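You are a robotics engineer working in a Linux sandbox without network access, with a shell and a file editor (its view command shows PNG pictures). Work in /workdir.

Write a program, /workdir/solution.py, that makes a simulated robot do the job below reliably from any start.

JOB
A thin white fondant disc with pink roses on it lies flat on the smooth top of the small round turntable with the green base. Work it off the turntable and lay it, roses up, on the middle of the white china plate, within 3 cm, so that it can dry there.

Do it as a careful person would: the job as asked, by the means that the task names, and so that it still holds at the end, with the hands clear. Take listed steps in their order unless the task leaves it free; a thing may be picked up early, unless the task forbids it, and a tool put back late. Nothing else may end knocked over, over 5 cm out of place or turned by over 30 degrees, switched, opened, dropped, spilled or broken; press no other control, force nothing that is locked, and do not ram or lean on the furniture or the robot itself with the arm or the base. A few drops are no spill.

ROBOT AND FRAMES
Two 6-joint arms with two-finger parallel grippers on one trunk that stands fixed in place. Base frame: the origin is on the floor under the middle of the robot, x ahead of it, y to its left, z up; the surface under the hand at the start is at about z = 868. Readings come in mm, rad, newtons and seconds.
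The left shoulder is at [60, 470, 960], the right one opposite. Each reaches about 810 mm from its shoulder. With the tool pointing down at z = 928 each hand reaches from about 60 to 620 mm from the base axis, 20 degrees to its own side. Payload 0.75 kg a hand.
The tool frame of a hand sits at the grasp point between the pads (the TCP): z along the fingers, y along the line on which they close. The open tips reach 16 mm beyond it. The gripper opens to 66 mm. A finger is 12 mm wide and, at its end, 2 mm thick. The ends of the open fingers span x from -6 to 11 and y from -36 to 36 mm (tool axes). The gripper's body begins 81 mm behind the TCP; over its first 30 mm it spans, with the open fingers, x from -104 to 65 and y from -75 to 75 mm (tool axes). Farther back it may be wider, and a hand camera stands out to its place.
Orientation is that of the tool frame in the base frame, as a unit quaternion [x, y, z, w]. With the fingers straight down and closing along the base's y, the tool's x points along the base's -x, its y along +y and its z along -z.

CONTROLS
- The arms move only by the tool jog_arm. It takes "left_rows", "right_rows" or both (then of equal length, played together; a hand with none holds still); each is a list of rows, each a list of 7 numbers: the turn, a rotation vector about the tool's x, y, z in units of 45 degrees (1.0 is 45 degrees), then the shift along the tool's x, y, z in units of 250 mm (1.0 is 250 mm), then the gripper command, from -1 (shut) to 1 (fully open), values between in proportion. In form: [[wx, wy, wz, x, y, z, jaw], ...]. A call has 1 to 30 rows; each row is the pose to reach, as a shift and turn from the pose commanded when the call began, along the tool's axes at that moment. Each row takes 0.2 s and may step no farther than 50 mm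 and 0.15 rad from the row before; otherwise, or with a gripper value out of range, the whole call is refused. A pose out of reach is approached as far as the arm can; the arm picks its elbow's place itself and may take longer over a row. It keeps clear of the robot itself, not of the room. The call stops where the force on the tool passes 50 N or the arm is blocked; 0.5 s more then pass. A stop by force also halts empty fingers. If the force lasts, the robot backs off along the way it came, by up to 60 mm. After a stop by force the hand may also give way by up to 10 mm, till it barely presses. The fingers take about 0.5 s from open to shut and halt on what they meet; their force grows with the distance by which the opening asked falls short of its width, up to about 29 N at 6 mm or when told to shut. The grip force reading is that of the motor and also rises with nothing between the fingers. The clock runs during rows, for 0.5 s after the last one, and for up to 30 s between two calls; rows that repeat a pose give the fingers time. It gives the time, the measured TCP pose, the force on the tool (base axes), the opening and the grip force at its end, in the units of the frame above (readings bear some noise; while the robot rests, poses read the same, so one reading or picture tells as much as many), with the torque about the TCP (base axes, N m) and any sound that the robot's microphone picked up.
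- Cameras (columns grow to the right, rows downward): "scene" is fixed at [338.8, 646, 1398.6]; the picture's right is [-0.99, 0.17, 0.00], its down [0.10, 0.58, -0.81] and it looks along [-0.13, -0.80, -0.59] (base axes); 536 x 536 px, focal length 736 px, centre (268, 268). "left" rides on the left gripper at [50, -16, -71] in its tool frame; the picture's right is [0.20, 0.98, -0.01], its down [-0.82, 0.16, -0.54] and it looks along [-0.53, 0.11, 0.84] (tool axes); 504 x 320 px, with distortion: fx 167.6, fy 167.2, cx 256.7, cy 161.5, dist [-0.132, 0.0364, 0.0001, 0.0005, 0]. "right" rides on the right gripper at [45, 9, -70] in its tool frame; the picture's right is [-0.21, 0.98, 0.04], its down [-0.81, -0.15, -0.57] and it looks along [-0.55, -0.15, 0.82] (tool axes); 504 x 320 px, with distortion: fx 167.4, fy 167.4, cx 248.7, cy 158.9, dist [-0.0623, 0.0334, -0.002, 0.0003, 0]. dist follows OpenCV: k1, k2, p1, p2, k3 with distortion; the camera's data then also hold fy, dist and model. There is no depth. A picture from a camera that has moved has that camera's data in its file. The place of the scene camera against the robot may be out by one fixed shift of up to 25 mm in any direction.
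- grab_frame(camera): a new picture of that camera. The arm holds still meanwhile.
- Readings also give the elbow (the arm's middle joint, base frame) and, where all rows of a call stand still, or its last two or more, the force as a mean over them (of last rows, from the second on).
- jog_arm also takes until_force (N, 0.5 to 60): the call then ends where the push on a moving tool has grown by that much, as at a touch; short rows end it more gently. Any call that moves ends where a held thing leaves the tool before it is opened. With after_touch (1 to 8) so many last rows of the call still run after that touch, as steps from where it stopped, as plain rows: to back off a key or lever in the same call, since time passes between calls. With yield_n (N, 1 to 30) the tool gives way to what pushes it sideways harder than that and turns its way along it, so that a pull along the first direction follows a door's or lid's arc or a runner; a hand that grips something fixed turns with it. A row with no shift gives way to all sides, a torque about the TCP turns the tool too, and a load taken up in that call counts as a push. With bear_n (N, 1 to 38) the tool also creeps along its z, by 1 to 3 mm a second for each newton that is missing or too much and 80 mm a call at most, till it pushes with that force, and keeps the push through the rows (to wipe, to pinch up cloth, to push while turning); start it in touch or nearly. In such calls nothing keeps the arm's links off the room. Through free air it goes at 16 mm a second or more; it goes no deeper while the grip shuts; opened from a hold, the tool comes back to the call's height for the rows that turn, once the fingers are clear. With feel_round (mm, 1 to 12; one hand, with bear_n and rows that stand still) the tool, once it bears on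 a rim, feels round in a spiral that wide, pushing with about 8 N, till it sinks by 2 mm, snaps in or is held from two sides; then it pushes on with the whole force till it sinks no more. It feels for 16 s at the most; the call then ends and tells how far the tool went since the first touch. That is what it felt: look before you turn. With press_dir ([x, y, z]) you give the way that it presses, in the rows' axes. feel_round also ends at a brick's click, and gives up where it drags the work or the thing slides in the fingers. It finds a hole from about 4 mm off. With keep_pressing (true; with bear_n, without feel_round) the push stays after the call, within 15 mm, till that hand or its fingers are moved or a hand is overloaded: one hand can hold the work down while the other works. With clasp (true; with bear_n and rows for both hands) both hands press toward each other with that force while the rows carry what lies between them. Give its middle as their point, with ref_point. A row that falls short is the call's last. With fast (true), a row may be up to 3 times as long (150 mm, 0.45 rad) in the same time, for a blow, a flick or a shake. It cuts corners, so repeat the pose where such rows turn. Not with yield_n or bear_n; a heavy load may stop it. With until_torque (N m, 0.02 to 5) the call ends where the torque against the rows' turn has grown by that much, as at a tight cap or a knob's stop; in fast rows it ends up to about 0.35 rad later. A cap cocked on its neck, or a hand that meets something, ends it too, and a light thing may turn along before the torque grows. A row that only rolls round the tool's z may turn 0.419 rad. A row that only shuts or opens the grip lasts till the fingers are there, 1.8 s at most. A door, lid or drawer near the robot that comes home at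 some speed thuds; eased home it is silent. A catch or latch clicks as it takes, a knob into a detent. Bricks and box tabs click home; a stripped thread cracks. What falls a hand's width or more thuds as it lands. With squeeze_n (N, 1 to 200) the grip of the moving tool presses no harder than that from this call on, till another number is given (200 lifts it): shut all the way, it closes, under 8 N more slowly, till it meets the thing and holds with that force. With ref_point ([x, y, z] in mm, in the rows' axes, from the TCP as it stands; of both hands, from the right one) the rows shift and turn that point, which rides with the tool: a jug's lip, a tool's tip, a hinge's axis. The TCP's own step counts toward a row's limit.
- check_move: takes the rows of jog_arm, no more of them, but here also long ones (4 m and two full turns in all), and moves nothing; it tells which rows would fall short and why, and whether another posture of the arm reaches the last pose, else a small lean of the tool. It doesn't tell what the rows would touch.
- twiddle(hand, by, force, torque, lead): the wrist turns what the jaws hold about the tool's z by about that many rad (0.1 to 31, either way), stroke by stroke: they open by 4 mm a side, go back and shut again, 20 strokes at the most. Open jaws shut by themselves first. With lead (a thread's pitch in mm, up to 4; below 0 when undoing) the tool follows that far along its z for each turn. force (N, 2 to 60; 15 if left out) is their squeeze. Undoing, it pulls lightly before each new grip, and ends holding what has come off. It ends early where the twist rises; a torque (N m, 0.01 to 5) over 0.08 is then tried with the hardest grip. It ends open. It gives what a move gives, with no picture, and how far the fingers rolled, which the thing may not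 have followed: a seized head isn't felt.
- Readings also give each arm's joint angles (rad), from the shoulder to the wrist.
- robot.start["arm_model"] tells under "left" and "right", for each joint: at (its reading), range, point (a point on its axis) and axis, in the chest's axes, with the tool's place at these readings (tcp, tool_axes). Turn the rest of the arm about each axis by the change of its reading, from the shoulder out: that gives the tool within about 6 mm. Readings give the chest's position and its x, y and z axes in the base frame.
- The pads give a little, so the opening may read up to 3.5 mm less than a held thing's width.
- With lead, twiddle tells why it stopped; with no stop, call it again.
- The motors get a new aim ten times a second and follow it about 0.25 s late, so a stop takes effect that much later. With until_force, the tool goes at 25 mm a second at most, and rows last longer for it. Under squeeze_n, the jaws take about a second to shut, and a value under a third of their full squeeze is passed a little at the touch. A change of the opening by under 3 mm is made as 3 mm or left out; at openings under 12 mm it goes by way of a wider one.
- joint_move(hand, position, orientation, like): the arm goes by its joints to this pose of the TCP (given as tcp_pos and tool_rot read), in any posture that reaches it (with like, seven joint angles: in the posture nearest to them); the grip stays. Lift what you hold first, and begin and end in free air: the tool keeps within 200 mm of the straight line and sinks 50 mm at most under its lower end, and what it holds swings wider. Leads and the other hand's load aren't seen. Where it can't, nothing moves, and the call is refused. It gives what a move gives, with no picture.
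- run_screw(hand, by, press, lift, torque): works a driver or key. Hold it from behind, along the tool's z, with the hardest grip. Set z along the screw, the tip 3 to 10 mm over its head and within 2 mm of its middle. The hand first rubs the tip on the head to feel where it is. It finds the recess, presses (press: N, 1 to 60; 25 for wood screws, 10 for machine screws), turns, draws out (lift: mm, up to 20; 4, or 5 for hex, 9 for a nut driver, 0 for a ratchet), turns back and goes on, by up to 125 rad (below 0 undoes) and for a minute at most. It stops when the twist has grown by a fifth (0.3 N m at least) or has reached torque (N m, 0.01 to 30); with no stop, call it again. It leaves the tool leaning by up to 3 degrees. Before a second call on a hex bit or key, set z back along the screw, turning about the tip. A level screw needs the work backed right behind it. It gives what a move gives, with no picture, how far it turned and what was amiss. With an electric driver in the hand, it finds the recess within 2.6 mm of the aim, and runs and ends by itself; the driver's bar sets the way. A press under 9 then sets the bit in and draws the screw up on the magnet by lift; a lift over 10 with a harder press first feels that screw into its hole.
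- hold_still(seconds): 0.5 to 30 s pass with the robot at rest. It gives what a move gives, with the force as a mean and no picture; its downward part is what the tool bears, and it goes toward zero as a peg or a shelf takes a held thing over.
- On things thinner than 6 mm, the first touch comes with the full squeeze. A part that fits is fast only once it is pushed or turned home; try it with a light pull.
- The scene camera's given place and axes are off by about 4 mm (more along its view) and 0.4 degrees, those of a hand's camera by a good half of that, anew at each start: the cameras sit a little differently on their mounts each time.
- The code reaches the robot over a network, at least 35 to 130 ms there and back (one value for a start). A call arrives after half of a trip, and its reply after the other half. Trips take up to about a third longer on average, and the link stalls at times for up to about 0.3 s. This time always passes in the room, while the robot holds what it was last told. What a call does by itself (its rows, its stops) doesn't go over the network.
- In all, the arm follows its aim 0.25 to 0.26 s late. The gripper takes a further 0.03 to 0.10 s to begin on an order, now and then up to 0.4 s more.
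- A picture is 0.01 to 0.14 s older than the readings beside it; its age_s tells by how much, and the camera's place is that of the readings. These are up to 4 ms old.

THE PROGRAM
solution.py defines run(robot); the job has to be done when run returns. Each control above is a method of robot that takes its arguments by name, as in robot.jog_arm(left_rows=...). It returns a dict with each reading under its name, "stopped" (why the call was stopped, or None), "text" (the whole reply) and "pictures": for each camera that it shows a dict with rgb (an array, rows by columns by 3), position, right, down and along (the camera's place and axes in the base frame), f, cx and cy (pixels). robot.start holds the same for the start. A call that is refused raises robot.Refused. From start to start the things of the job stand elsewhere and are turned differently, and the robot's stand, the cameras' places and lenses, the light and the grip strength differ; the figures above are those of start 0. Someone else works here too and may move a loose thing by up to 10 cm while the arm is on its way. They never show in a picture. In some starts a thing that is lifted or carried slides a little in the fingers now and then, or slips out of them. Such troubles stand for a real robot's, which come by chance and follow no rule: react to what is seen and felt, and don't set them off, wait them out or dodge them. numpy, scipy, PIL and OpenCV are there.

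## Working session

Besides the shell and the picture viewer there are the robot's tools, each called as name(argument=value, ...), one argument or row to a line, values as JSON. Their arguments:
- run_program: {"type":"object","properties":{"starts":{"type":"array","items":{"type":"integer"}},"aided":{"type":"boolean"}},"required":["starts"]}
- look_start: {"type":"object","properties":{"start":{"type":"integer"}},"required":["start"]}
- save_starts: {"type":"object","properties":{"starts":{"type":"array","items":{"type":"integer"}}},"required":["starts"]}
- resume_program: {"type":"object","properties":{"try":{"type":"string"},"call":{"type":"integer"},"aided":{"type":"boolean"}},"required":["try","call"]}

Start 0 reads:
time_s: 0.0
left_tcp_pos: [297.7, 193.1, 1116.2]
left_tool_rot: [0.0, 1.0, 0.004, -0.004]
left_wrist_force: [-0.2, 0.8, -0.1]
left_ft_torque: [0.01, -0.02, -0.04]
left_finger_gap: 65.9
left_gripper_force: 0.0
left_joint angles: [0.86, 0.045, 0.0, 1.326, 0.0, 1.782, 0.86]
left_elbow: [107.9, 414.0, 1256.9]
right_tcp_pos: [346.2, -75.7, 1036.9]
right_tool_rot: [-0.001, 1.0, -0.006, -0.004]
right_wrist_force: [-0.2, 0.6, 0.7]
right_ft_torque: [-0.09, -0.01, 0.04]
right_finger_gap: 65.9
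right_gripper_force: 0.1
right_joint angles: [0.944, 0.487, 0.0, 0.953, 0.0, 1.717, 0.941]
right_elbow: [173.0, -313.9, 1197.1]
chest position: [0.0, -0.1, 960.0]
chest axes: [[1.0, 0.0, 0.0], [0.0, 1.0, 0.0], [0.0, 0.0, 1.0]]
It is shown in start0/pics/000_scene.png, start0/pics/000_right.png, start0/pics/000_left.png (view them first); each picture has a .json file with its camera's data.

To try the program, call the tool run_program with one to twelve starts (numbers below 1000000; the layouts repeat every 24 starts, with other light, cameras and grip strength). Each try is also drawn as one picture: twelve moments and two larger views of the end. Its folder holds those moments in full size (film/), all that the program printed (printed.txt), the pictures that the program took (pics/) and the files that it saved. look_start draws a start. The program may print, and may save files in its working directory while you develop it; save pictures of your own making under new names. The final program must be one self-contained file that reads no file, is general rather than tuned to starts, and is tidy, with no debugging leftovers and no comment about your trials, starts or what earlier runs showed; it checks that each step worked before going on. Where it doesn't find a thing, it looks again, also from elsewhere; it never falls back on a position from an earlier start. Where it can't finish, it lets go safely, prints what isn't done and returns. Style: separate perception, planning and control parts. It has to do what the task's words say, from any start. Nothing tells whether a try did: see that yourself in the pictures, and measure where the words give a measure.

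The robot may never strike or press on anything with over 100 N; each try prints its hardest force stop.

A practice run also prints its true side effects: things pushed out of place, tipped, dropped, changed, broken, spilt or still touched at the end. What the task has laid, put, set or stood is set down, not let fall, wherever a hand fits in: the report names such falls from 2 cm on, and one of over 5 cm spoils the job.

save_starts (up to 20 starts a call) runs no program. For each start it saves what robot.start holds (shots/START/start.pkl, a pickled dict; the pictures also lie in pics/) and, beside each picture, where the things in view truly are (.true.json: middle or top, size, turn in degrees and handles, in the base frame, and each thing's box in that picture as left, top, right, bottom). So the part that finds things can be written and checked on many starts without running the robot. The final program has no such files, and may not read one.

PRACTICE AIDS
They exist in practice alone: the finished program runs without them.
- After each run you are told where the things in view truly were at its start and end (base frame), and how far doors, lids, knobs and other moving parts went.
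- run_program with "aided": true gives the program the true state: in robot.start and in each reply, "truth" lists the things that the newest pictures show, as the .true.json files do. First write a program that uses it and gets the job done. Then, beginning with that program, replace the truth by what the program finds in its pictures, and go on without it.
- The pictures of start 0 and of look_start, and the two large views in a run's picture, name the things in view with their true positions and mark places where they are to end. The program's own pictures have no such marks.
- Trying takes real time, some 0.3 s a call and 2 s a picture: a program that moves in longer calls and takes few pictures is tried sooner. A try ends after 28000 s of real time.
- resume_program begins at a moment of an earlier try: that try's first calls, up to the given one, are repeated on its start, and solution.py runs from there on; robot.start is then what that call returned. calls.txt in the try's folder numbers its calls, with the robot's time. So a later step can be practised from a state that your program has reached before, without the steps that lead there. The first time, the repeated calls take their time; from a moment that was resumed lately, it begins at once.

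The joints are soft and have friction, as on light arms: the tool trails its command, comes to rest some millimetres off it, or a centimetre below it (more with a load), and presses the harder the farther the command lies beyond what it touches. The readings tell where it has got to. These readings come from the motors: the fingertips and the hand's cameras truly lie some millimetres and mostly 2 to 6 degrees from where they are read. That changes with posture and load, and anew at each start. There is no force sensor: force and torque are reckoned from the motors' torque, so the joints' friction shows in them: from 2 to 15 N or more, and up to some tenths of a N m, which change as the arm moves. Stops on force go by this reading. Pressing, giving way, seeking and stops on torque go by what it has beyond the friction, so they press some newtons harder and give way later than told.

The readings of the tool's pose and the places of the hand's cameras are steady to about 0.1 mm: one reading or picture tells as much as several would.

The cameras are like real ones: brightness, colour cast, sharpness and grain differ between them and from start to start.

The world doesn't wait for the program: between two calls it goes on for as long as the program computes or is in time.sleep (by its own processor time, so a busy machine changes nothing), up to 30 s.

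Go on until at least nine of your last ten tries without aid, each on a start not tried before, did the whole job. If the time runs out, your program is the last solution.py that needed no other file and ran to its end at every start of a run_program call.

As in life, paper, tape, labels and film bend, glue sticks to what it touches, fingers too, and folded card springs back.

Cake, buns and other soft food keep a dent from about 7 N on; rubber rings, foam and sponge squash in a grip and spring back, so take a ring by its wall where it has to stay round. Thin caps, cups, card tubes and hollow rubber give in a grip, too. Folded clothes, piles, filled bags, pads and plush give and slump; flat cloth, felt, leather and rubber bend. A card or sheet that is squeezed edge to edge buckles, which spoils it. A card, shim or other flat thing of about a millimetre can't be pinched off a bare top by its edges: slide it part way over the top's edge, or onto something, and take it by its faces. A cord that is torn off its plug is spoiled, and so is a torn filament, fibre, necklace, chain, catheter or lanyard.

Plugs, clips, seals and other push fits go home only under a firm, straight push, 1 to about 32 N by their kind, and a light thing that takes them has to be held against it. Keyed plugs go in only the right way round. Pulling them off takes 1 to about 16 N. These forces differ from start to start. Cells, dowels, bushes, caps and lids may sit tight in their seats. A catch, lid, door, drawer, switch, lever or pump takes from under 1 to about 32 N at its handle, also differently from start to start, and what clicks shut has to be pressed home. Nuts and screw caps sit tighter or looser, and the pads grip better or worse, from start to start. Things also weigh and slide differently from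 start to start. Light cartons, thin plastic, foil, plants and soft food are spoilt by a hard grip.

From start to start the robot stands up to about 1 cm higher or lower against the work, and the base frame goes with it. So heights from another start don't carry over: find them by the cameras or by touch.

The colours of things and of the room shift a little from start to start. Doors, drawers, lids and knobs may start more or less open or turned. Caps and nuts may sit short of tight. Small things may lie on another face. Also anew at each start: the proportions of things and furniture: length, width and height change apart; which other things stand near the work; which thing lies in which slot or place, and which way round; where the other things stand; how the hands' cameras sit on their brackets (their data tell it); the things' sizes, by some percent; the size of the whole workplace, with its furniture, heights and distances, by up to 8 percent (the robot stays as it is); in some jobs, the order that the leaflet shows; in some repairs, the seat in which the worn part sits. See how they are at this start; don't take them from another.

```bash
cd /workdir; ls -laR . | head -50; cat start0/pics/*.json; nproc; python3 -c "import cv2, scipy, numpy; print(cv2.__version__, scipy.__version__, numpy.__version__)"
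```

```text
.:
total 16
drwxr-xr-x  4 agent agent 4096 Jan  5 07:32 .
drwxr-xr-x 22 root  root  4096 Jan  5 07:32 ..
drwxr-xr-x  2 agent agent 4096 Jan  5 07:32 pics
drwxr-xr-x  3 agent agent 4096 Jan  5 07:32 start0

./pics:
total 8
drwxr-xr-x 2 agent agent 4096 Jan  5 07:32 .
drwxr-xr-x 4 agent agent 4096 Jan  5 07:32 ..

./start0:
total 12
drwxr-xr-x 3 agent agent 4096 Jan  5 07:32 .
drwxr-xr-x 4 agent agent 4096 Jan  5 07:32 ..
drwxr-xr-x 2 agent agent 4096 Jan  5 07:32 pics

./start0/pics:
total 880
drwxr-xr-x 2 agent agent   4096 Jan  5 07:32 .
drwxr-xr-x 3 agent agent   4096 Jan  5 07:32 ..
-rw-r--r-- 1 agent agent    272 Jan  1  1970 000_left.json
-rw-r--r-- 1 agent agent 250776 Jan  1  1970 000_left.png
-rw-r--r-- 1 agent agent    275 Jan  1  1970 000_right.json
-rw-r--r-- 1 agent agent 227917 Jan  1  1970 000_right.png
-rw-r--r-- 1 agent agent    195 Jan  1  1970 000_scene.json
-rw-r--r-- 1 agent agent 393884 Jan  1  1970 000_scene.png
{"position": [248.4, 176.0, 1187.1], "right": [-0.1955, 0.9805, 0.019], "down": [0.8272, 0.1546, 0.5403], "along": [0.5267, 0.1214, -0.8413], "f": 167.6, "cx": 256.7, "cy": 161.5, "fy": 167.2, "dist": [-0.132, 0.0364, 0.0001, 0.0005, 0], "model": "radial", "age_s": 0.075}{"position": [300.5, -66.8, 1107.9], "right": [0.2079, 0.9767, -0.0539], "down": [0.8109, -0.1413, 0.5679], "along": [0.547, -0.1617, -0.8214], "f": 167.4, "cx": 248.7, "cy": 158.9, "fy": 167.4, "dist": [-0.0623, 0.0334, -0.002, 0.0003, 0], "model": "radial", "age_s": 0.079}{"position": [338.8, 646.0, 1398.6], "right": [-0.9861, 0.1664, 0.0], "down": [0.0977, 0.579, -0.8094], "along": [-0.1347, -0.7982, -0.5872], "f": 736.3, "cx": 268.0, "cy": 268.0, "age_s": 0.075}2
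4.12.0 1.16.1 2.3.5
```

View /workdir/start0/pics/000_scene.png

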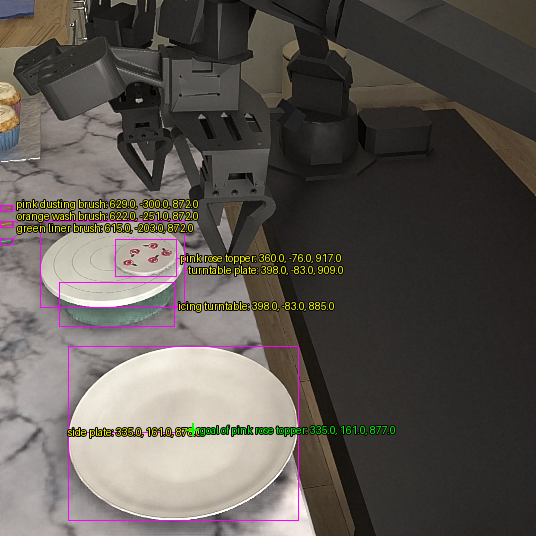

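View /workdir/start0/pics/000_right.png

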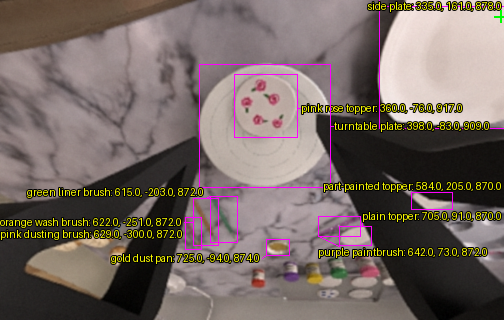

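View /workdir/start0/pics/000_left.png

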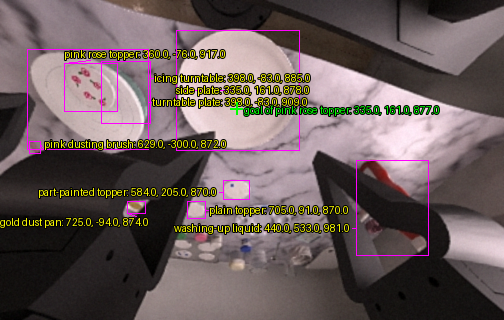

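save_starts(
  starts=[0,1,2,3,4,5,6,7,8,9,10,11],
)

```text
shots/0: start.pkl, pics/000_scene.true.json, pics/000_right.true.json, pics/000_left.true.json
shots/1: start.pkl, pics/000_scene.true.json, pics/000_right.true.json, pics/000_left.true.json
shots/2: start.pkl, pics/000_scene.true.json, pics/000_right.true.json, pics/000_left.true.json
shots/3: start.pkl, pics/000_scene.true.json, pics/000_right.true.json, pics/000_left.true.json
shots/4: start.pkl, pics/000_scene.true.json, pics/000_right.true.json, pics/000_left.true.json
shots/5: start.pkl, pics/000_scene.true.json, pics/000_right.true.json, pics/000_left.true.json
shots/6: start.pkl, pics/000_scene.true.json, pics/000_right.true.json, pics/000_left.true.json
shots/7: start.pkl, pics/000_scene.true.json, pics/000_right.true.json, pics/000_left.true.json
shots/8: start.pkl, pics/000_scene.true.json, pics/000_right.true.json, pics/000_left.true.json
shots/9: start.pkl, pics/000_scene.true.json, pics/000_right.true.json, pics/000_left.true.json
shots/10: start.pkl, pics/000_scene.true.json, pics/000_right.true.json, pics/000_left.true.json
shots/11: start.pkl, pics/000_scene.true.json, pics/000_right.true.json, pics/000_left.true.json
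```

```bash
cd /workdir; ls -R shots/0; cat shots/0/pics/000_scene.true.json; echo; cat shots/0/pics/000_right.true.json; python3 -c "
import pickle
d=pickle.load(open('shots/0/start.pkl','rb'))
for k,v in d.items():
    if k=='pictures':
        for c,p in v.items(): print(c,{a:(b.shape if hasattr(b,'shape') else b) for a,b in p.items()})
    else: print(k,repr(v))
"
```

```text
shots/0:
pics
start.pkl

shots/0/pics:
000_left.json
000_left.png
000_left.true.json
000_right.json
000_right.png
000_right.true.json
000_scene.json
000_scene.png
000_scene.true.json
{"time_s": 0.0, "things": [{"name": "pink rose topper", "centre": [360.0, -76.0, 917.0], "size": [72.0, 71.0, 4.0], "yaw": -70.0, "tilt": 0, "foot_top_z": [915.0, 919.0], "box": [115, 239, 176, 276]}, {"name": "side plate", "centre": [335.0, 161.0, 878.0], "size": [214.0, 211.0, 20.0], "yaw": 1.0, "tilt": 0, "foot_top_z": [868.0, 888.0], "box": [68, 346, 298, 520]}, {"name": "turntable plate", "centre": [398.0, -83.0, 909.0], "handles": [[317.0, -85.0, 911.0]], "moves": "turns", "axis": [0.0, 0.0, 1.0], "pivot": [398.0, -83.0, 868.0], "now": 0.0, "shut_open": [0.0, 360.0], "box": [40, 221, 184, 307]}, {"name": "icing turntable", "centre": [398.0, -83.0, 885.0], "size": [137.0, 137.0, 36.0], "yaw": -89.0, "tilt": 0, "foot_top_z": [868.0, 903.0], "box": [59, 282, 174, 326]}, {"name": "green liner brush", "centre": [615.0, -203.0, 872.0], "size": [8.0, 8.0, 165.0], "yaw": -176.0, "tilt": 90, "foot_top_z": [867.0, 877.0], "box": [0, 238, 13, 244]}, {"name": "orange wash brush", "centre": [622.0, -251.0, 872.0], "size": [9.0, 9.0, 171.0], "yaw": -180.0, "tilt": 90, "foot_top_z": [867.0, 877.0], "box": [0, 221, 13, 227]}, {"name": "purple paintbrush", "centre": [642.0, 73.0, 872.0], "size": [8.0, 8.0, 161.0], "yaw": -56.0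, "tilt": 90, "foot_top_z": [867.0, 877.0]}, {"name": "part-painted topper", "centre": [584.0, 205.0, 870.0], "size": [73.0, 75.0, 4.0], "yaw": -86.0, "tilt": 0, "foot_top_z": [868.0, 872.0]}, {"name": "pink dusting brush", "centre": [629.0, -300.0, 872.0], "size": [12.0, 12.0, 175.0], "yaw": 176.0, "tilt": 90, "foot_top_z": [865.0, 878.0], "box": [0, 205, 12, 211]}, {"name": "washing-up liquid", "centre": [440.0, 533.0, 981.0], "size": [83.0, 53.0, 227.0], "yaw": -157.0, "tilt": 0, "foot_top_z": [868.0, 1095.0]}, {"name": "gold dust pan", "centre": [725.0, -94.0, 874.0], "size": [59.0, 56.0, 13.0], "yaw": -80.0, "tilt": 0, "foot_top_z": [868.0, 881.0]}, {"name": "plain topper", "centre": [705.0, 91.0, 870.0], "size": [73.0, 71.0, 4.0], "yaw": -47.0, "tilt": 0, "foot_top_z": [868.0, 872.0]}]}
{"time_s": 0.0, "things": [{"name": "pink rose topper", "centre": [360.0, -76.0, 917.0], "size": [72.0, 71.0, 4.0], "yaw": -70.0, "tilt": 0, "foot_top_z": [915.0, 919.0], "box": [234, 74, 297, 137]}, {"name": "side plate", "centre": [335.0, 161.0, 878.0], "size": [214.0, 211.0, 20.0], "yaw": 1.0, "tilt": 0, "foot_top_z": [868.0, 888.0], "box": [379, -1124, 2270, 128]}, {"name": "turntable plate", "centre": [398.0, -83.0, 909.0], "handles": [[317.0, -85.0, 911.0]], "moves": "turns", "axis": [0.0, 0.0, 1.0], "pivot": [398.0, -83.0, 868.0], "now": 0.0, "shut_open": [0.0, 360.0], "box": [199, 64, 330, 187]}, {"name": "icing turntable", "centre": [398.0, -83.0, 885.0], "size": [137.0, 137.0, 36.0], "yaw": -89.0, "tilt": 0, "foot_top_z": [868.0, 903.0]}, {"name": "green liner brush", "centre": [615.0, -203.0, 872.0], "size": [8.0, 8.0, 165.0], "yaw": -176.0, "tilt": 90, "foot_top_z": [867.0, 877.0], "box": [210, 196, 237, 242]}, {"name": "orange wash brush", "centre": [622.0, -251.0, 872.0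], "size": [9.0, 9.0, 171.0], "yaw": -180.0, "tilt": 90, "foot_top_z": [867.0, 877.0], "box": [193, 198, 218, 245]}, {"name": "purple paintbrush", "centre": [642.0, 73.0, 872.0], "size": [8.0, 8.0, 161.0], "yaw": -56.0, "tilt": 90, "foot_top_z": [867.0, 877.0], "box": [318, 216, 360, 236]}, {"name": "part-painted topper", "centre": [584.0, 205.0, 870.0], "size": [73.0, 75.0, 4.0], "yaw": -86.0, "tilt": 0, "foot_top_z": [868.0, 872.0], "box": [411, 192, 452, 209]}, {"name": "pink dusting brush", "centre": [629.0, -300.0, 872.0], "size": [12.0, 12.0, 175.0], "yaw": 176.0, "tilt": 90, "foot_top_z": [865.0, 878.0], "box": [185, 217, 201, 249]}, {"name": "washing-up liquid", "centre": [440.0, 533.0, 981.0], "size": [83.0, 53.0, 227.0], "yaw": -157.0, "tilt": 0, "foot_top_z": [868.0, 1095.0]}, {"name": "gold dust pan", "centre": [725.0, -94.0, 874.0], "size": [59.0, 56.0, 13.0], "yaw": -80.0, "tilt": 0, "foot_top_z": [868.0, 881.0], "box": [266, 239, 289, 255]}, {"name": "plain topper", "centre": [705.0, 91.0, 870.0], "size": [73.0, 71.0, 4.0], "yaw": -47.0, "tilt": 0, "foot_top_z": [868.0, 872.0], "box": [339, 226, 371, 245]}]}stopped None
text 'time_s: 0.0\nleft_tcp_pos: [297.7, 193.1, 1116.2]\nleft_tool_rot: [0.0, 1.0, 0.004, -0.004]\nleft_wrist_force: [-0.2, 0.8, -0.1]\nleft_ft_torque: [0.01, -0.02, -0.04]\nleft_finger_gap: 65.9\nleft_gripper_force: 0.0\nleft_joint angles: [0.86, 0.045, 0.0, 1.326, 0.0, 1.782, 0.86]\nleft_elbow: [107.9, 414.0, 1256.9]\nright_tcp_pos: [346.2, -75.7, 1036.9]\nright_tool_rot: [-0.001, 1.0, -0.006, -0.004]\nright_wrist_force: [-0.2, 0.6, 0.7]\nright_ft_torque: [-0.09, -0.01, 0.04]\nright_finger_gap: 65.9\nright_gripper_force: 0.1\nright_joint angles: [0.944, 0.487, 0.0, 0.953, 0.0, 1.717, 0.941]\nright_elbow: [173.0, -313.9, 1197.1]\nchest position: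 [0.0, -0.1, 960.0]\nchest axes: [[1.0, 0.0, 0.0], [0.0, 1.0, 0.0], [0.0, 0.0, 1.0]]'
time_s 0.0
left_tcp_pos [297.7, 193.1, 1116.2]
left_tool_rot [0.0, 1.0, 0.004, -0.004]
left_wrist_force [-0.2, 0.8, -0.1]
left_ft_torque [0.01, -0.02, -0.04]
left_finger_gap 65.9
left_gripper_force 0.0
left_joint angles [0.86, 0.045, 0.0, 1.326, 0.0, 1.782, 0.86]
left_elbow [107.9, 414.0, 1256.9]
right_tcp_pos [346.2, -75.7, 1036.9]
right_tool_rot [-0.001, 1.0, -0.006, -0.004]
right_wrist_force [-0.2, 0.6, 0.7]
right_ft_torque [-0.09, -0.01, 0.04]
right_finger_gap 65.9
right_gripper_force 0.1
right_joint angles [0.944, 0.487, 0.0, 0.953, 0.0, 1.717, 0.941]
right_elbow [173.0, -313.9, 1197.1]
chest position [0.0, -0.1, 960.0]
chest axes [[1.0, 0.0, 0.0], [0.0, 1.0, 0.0], [0.0, 0.0, 1.0]]
scene {'position': (3,), 'right': (3,), 'down': (3,), 'along': (3,), 'f': 736.3, 'cx': 268.0, 'cy': 268.0, 'age_s': 0.075, 'rgb': (536, 536, 3)}
right {'position': (3,), 'right': (3,), 'down': (3,), 'along': (3,), 'f': 167.4, 'cx': 248.7, 'cy': 158.9, 'fy': 167.4, 'dist': (5,), 'model': 'radial', 'age_s': 0.079, 'rgb': (320, 504, 3)}
left {'position': (3,), 'right': (3,), 'down': (3,), 'along': (3,), 'f': 167.6, 'cx': 256.7, 'cy': 161.5, 'fy': 167.2, 'dist': (5,), 'model': 'radial', 'age_s': 0.075, 'rgb': (320, 504, 3)}
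arm_model {'left': {'at': [0.86097, 0.04608, 0.0, 1.32662, 0.00052, 1.78163, 0.85992], 'range': [[-3.05433, 3.05433], [-1.81514, 1.22173], [0.0, 0.0], [0.03491, 3.10669], [-3.05433, 3.05433], [-1.8326, 2.19911], [-3.05433, 3.05433]], 'point': [[60.0, 470.0, -48.1], [60.0, 470.0, 0.0], [60.0, 470.0, 0.0], [107.8, 414.4, 296.9], [235.6, 265.7, 336.3], [299.5, 191.3, 356.0], [298.5, 192.3, 251.2]], 'axis': [[0.0, 0.0, -1.0], [0.7585, 0.6517, 0.0], [0.0, 0.0, 0.0], [0.7585, 0.6517, 0.0], [-0.6389, 0.7437, -0.1968], [0.7586, 0.6516, -0.0006], [0.0088, -0.0093, 0.9999]], 'slides': [False, False, False, False, False, False, False], 'tcp': [297.8, 193.2, 156.2], 'tool_axes': [[-1.0, 0.0004, 0.008], [0.0005, 1.0, 0.0093], [-0.008, 0.0093, -0.9999]]}, 'right': {'at': [0.94335, 0.4866, 0.0, 0.95278, -0.00035, 1.7174, 0.94143], 'range': [[-3.05433, 3.05433], [-1.81514, 1.22173], [0.0, 0.0], [0.03491, 3.10669], [-3.05433, 3.05433], [-1.8326, 2.19911], [-3.05433, 3.05433]], 'point': [[60.0, -470.0, -48.0], [60.0, -470.0, 0.0], [60.0, -470.0, 0.0], [173.3, -313.8, 237.3], [289.7, -153.3, 263.5], [347.9, -73.0, 276.6], [346.9, -74.4, 171.9]], 'axis': [[0.0, 0.0, 1.0], [-0.8095, 0.5871, 0.0], [0.0, 0.0, 0.0], [-0.8095, 0.5871, 0.0], [0.582, 0.8026, 0.131], [-0.8095, 0.5871, -0.0003], [-0.0087, -0.0125, -0.9999]], 'slides': [False, False, False, False, False, False, False], 'tcp': [346.2, -75.6, 76.9], 'tool_axes': [[-1.0, -0.0012, 0.0079], [-0.0013, 0.9999, -0.0125], [-0.0079, -0.0125, -0.9999]]}}
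```

save_starts(
  starts=[12,13,14,15,16,17,18,19,20,21,22,23],
)

```text
shots/12: start.pkl, pics/000_scene.true.json, pics/000_right.true.json, pics/000_left.true.json
shots/13: start.pkl, pics/000_scene.true.json, pics/000_right.true.json, pics/000_left.true.json
shots/14: start.pkl, pics/000_scene.true.json, pics/000_right.true.json, pics/000_left.true.json
shots/15: start.pkl, pics/000_scene.true.json, pics/000_right.true.json, pics/000_left.true.json
shots/16: start.pkl, pics/000_scene.true.json, pics/000_right.true.json, pics/000_left.true.json
shots/17: start.pkl, pics/000_scene.true.json, pics/000_right.true.json, pics/000_left.true.json
shots/18: start.pkl, pics/000_scene.true.json, pics/000_right.true.json, pics/000_left.true.json
shots/19: start.pkl, pics/000_scene.true.json, pics/000_right.true.json, pics/000_left.true.json
shots/20: start.pkl, pics/000_scene.true.json, pics/000_right.true.json, pics/000_left.true.json
shots/21: start.pkl, pics/000_scene.true.json, pics/000_right.true.json, pics/000_left.true.json
shots/22: start.pkl, pics/000_scene.true.json, pics/000_right.true.json, pics/000_left.true.json
shots/23: start.pkl, pics/000_scene.true.json, pics/000_right.true.json, pics/000_left.true.json
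```

```bash
cd /workdir; mkdir -p dev; cat > dev/summ.py <<'E'
import pickle,json,glob,sys,numpy as np,cv2
from PIL import Image
S=sorted(int(p.split('/')[1]) for p in glob.glob('shots/*'))
for s in S:
    d=pickle.load(open(f'shots/{s}/start.pkl','rb'))
    T={}
    for c in ['scene','left','right']:
        for t in json.load(open(f'shots/{s}/pics/000_{c}.true.json'))['things']: T[t['name']]=t
    g=lambda n,k: T.get(n,{}).get(k)
    print(s,'disc',g('pink rose topper','centre'),g('pink rose topper','size'),'tt',g('turntable plate','centre'),g('turntable plate','handles'),g('icing turntable','size'),g('icing turntable','foot_top_z'),'plate',g('side plate','centre'),g('side plate','size'),'L',d['left_tcp_pos'],'R',d['right_tcp_pos'],'cam',d['pictures']['scene']['position'])
E
python3 dev/summ.py; python3 - <<'E'
from PIL import Image
for k in range(2):
    im=Image.new('RGB',(536*4,536*3))
    for i in range(12):
        im.paste(Image.open(f'/workdir/shots/{i+12*k}/pics/000_scene.png'),(536*(i%4),536*(i//4)))
    im.save(f'/workdir/dev/m{k}.png')
E
```

```text
0 disc [360.0, -76.0, 917.0] [72.0, 71.0, 4.0] tt [398.0, -83.0, 909.0] [[317.0, -85.0, 911.0]] [137.0, 137.0, 36.0] [868.0, 903.0] plate [335.0, 161.0, 878.0] [214.0, 211.0, 20.0] L [297.7, 193.1, 1116.2] R [346.2, -75.7, 1036.9] cam [ 338.8  646.  1398.6]
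1 disc [403.0, -144.0, 930.0] [72.0, 71.0, 5.0] tt [364.0, -151.0, 922.0] [[275.0, -147.0, 924.0]] [150.0, 150.0, 41.0] [874.0, 915.0] plate [322.0, 71.0, 884.0] [213.0, 210.0, 20.0] L [340.7, 99.0, 1044.1] R [308.7, -173.7, 1079.3] cam [ 817.3 -148.3 1458.5]
2 disc [437.0, -146.0, 890.0] [63.0, 62.0, 4.0] tt [434.0, -100.0, 882.0] [[361.0, -107.0, 884.0]] [125.0, 125.0, 37.0] [839.0, 876.0] plate [437.0, 141.0, 848.0] [187.0, 184.0, 19.0] L [268.4, 110.8, 1078.5] R [326.3, -137.3, 1042.5] cam [ 830.3  123.3 1496.1]
3 disc [374.0, -92.0, 811.0] [64.0, 63.0, 4.0] tt [383.0, -69.0, 804.0] [[312.0, -64.0, 806.0]] [121.0, 121.0, 32.0] [767.0, 799.0] plate [334.0, 138.0, 775.0] [188.0, 185.0, 18.0] L [322.4, 148.0, 1050.0] R [339.3, -101.6, 1021.3] cam [ 620.4 -373.6 1343.7]
4 disc [403.0, -96.0, 1011.0] [73.0, 72.0, 5.0] tt [421.0, -76.0, 1003.0] [[342.0, -72.0, 1004.0]] [134.0, 134.0, 42.0] [954.0, 996.0] plate [384.0, 175.0, 965.0] [215.0, 211.0, 22.0] L [300.0, 188.1, 1127.5] R [270.9, -103.3, 1150.5] cam [ 820.6  364.2 1563.7]
5 disc [525.0, -65.0, 979.0] [70.0, 69.0, 5.0] tt [504.0, -92.0, 971.0] [[425.0, -87.0, 973.0]] [135.0, 135.0, 41.0] [923.0, 964.0] plate [480.0, 136.0, 934.0] [207.0, 204.0, 21.0] L [268.8, 110.7, 1095.4] R [345.0, -699.0, 1083.6] cam [  70.2 -719.6 1805.5]
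6 disc [396.0, -127.0, 987.0] [70.0, 69.0, 5.0] tt [417.0, -146.0, 979.0] [[341.0, -145.0, 980.0]] [128.0, 128.0, 41.0] [931.0, 972.0] plate [385.0, 96.0, 942.0] [208.0, 205.0, 22.0] L [273.2, 98.2, 1103.6] R [304.7, -180.9, 1103.0] cam [ 606.7 -290.9 1613.2]
7 disc [423.0, -139.0, 904.0] [64.0, 63.0, 4.0] tt [409.0, -160.0, 896.0] [[333.0, -162.0, 898.0]] [129.0, 129.0, 38.0] [852.0, 890.0] plate [410.0, 112.0, 862.0] [189.0, 186.0, 20.0] L [262.7, 124.7, 1093.5] R [361.5, -210.4, 1046.2] cam [ 759.6  375.6 1429.6]
8 disc [429.0, 368.0, 1016.0] [71.0, 70.0, 5.0] tt None None None None plate [456.0, 674.0, 972.0] [211.0, 208.0, 22.0] L [145.2, 725.0, 1129.1] R [300.3, -469.4, 1158.0] cam [ 772.2  970.7 1726.3]
9 disc [367.0, -111.0, 918.0] [72.0, 71.0, 5.0] tt [382.0, -81.0, 911.0] [[302.0, -77.0, 912.0]] [136.0, 136.0, 36.0] [869.0, 904.0] plate [414.0, 166.0, 879.0] [214.0, 210.0, 20.0] L [319.1, 153.2, 1040.0] R [339.1, -100.6, 1038.4] cam [ 584.1 -339.9 1589.9]
10 disc [416.0, 428.0, 1046.0] [72.0, 71.0, 5.0] tt [394.0, 397.0, 1038.0] [[316.0, 392.0, 1040.0]] [132.0, 132.0, 40.0] [991.0, 1031.0] plate [385.0, 667.0, 1002.0] [214.0, 210.0, 23.0] L [342.1, 418.1, 1165.7] R [300.6, -470.5, 1158.0] cam [-125.1  941.2 1725.1]
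11 disc [475.0, -79.0, 823.0] [64.0, 63.0, 4.0] tt [501.0, -48.0, 816.0] [[424.0, -57.0, 817.0]] [131.0, 131.0, 32.0] [779.0, 811.0] plate [427.0, 159.0, 788.0] [189.0, 186.0, 18.0] L [378.8, 177.0, 979.1] R [340.9, -91.9, 983.0] cam [ 779.4 -141.1 1441.6]
12 disc [422.0, -118.0, 826.0] [63.0, 62.0, 4.0] tt [393.0, -130.0, 819.0] [[317.0, -129.0, 820.0]] [129.0, 129.0, 32.0] [781.0, 814.0] plate [357.0, 107.0, 790.0] [185.0, 182.0, 18.0] L [319.8, 153.3, 1050.2] R [318.5, -156.4, 1051.3] cam [ 735.4 -502.5 1736.1]
13 disc [426.0, -156.0, 815.0] [62.0, 61.0, 4.0] tt [450.0, -174.0, 809.0] [[379.0, -182.0, 810.0]] [121.0, 121.0, 33.0] [770.0, 803.0] plate [443.0, 61.0, 779.0] [184.0, 181.0, 18.0] L [344.0, 85.1, 1037.3] R [322.9, -145.8, 1006.0] cam [ 790.5  364.2 1284.5]
14 disc [463.0, -385.0, 1012.0] [70.0, 69.0, 5.0] tt [470.0, -386.0, 1004.0] [[389.0, -377.0, 1005.0]] [136.0, 136.0, 41.0] [955.0, 996.0] plate [427.0, -170.0, 966.0] [208.0, 205.0, 22.0] L [300.1, 469.7, 1178.4] R [242.2, -341.1, 1182.6] cam [ 823.6 -584.5 1641.1]
15 disc [388.0, -136.0, 825.0] [65.0, 64.0, 4.0] tt [420.0, -120.0, 817.0] [[349.0, -114.0, 819.0]] [121.0, 121.0, 36.0] [775.0, 811.0] plate [432.0, 125.0, 784.0] [192.0, 189.0, 18.0] L [313.5, 164.6, 1038.5] R [373.9, -187.7, 1021.5] cam [ 722.9  317.  1441.3]
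16 disc [410.0, -192.0, 956.0] [66.0, 65.0, 5.0] tt [391.0, -226.0, 948.0] [[309.0, -220.0, 950.0]] [139.0, 139.0, 39.0] [903.0, 942.0] plate [408.0, 40.0, 913.0] [194.0, 191.0, 21.0] L [280.5, 76.2, 1073.9] R [348.3, -230.8, 1075.1] cam [ 666.4  480.5 1403.9]
17 disc [420.0, -88.0, 931.0] [64.0, 63.0, 5.0] tt [405.0, -72.0, 923.0] [[328.0, -80.0, 925.0]] [131.0, 131.0, 38.0] [879.0, 917.0] plate [359.0, 132.0, 889.0] [190.0, 188.0, 20.0] L [314.0, 164.3, 1108.9] R [329.4, -128.2, 1048.9] cam [ 789.4 -295.5 1363.2]
18 disc [417.0, -168.0, 1033.0] [73.0, 72.0, 5.0] tt [434.0, -149.0, 1024.0] [[347.0, -142.0, 1025.0]] [148.0, 148.0, 43.0] [973.0, 1016.0] plate [475.0, 121.0, 985.0] [215.0, 212.0, 23.0] L [263.1, 124.0, 1147.5] R [307.5, -176.2, 1148.0] cam [ 705.5  421.4 1687.1]
19 disc [382.0, -118.0, 899.0] [64.0, 63.0, 4.0] tt [384.0, -118.0, 891.0] [[308.0, -116.0, 893.0]] [130.0, 130.0, 38.0] [847.0, 885.0] plate [361.0, 101.0, 857.0] [188.0, 186.0, 20.0] L [318.9, 153.7, 1066.0] R [316.2, -159.9, 1080.7] cam [ 725.3 -309.5 1401.3]
20 disc [409.0, -110.0, 805.0] [63.0, 63.0, 4.0] tt [421.0, -128.0, 798.0] [[351.0, -120.0, 800.0]] [119.0, 119.0, 34.0] [759.0, 793.0] plate [405.0, 98.0, 768.0] [188.0, 185.0, 18.0] L [370.3, 195.1, 1003.9] R [365.2, -203.5, 1039.2] cam [ 789.7  370.  1289.8]
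21 disc [409.0, -130.0, 918.0] [65.0, 64.0, 5.0] tt [384.0, -140.0, 911.0] [[303.0, -138.0, 912.0]] [136.0, 136.0, 38.0] [866.0, 904.0] plate [401.0, 113.0, 876.0] [191.0, 188.0, 20.0] L [267.0, 114.9, 1083.7] R [319.4, -152.6, 1036.5] cam [ 555.3 -534.1 1858.7]
22 disc [436.0, -114.0, 878.0] [63.0, 62.0, 4.0] tt [431.0, -133.0, 870.0] [[359.0, -124.0, 872.0]] [124.0, 124.0, 38.0] [826.0, 864.0] plate [467.0, 92.0, 836.0] [186.0, 183.0, 19.0] L [339.7, 100.4, 995.6] R [306.5, -177.5, 1117.8] cam [ 551.6  598.  1336.1]
23 disc [543.0, -288.0, 942.0] [71.0, 70.0, 5.0] tt [548.0, -265.0, 934.0] [[463.0, -274.0, 935.0]] [145.0, 145.0, 42.0] [885.0, 927.0] plate [494.0, 65.0, 895.0] [211.0, 207.0, 20.0] L [287.9, 38.4, 1055.1] R [319.9, -270.3, 1098.3] cam [ 687.2  362.7 1571.6]
```

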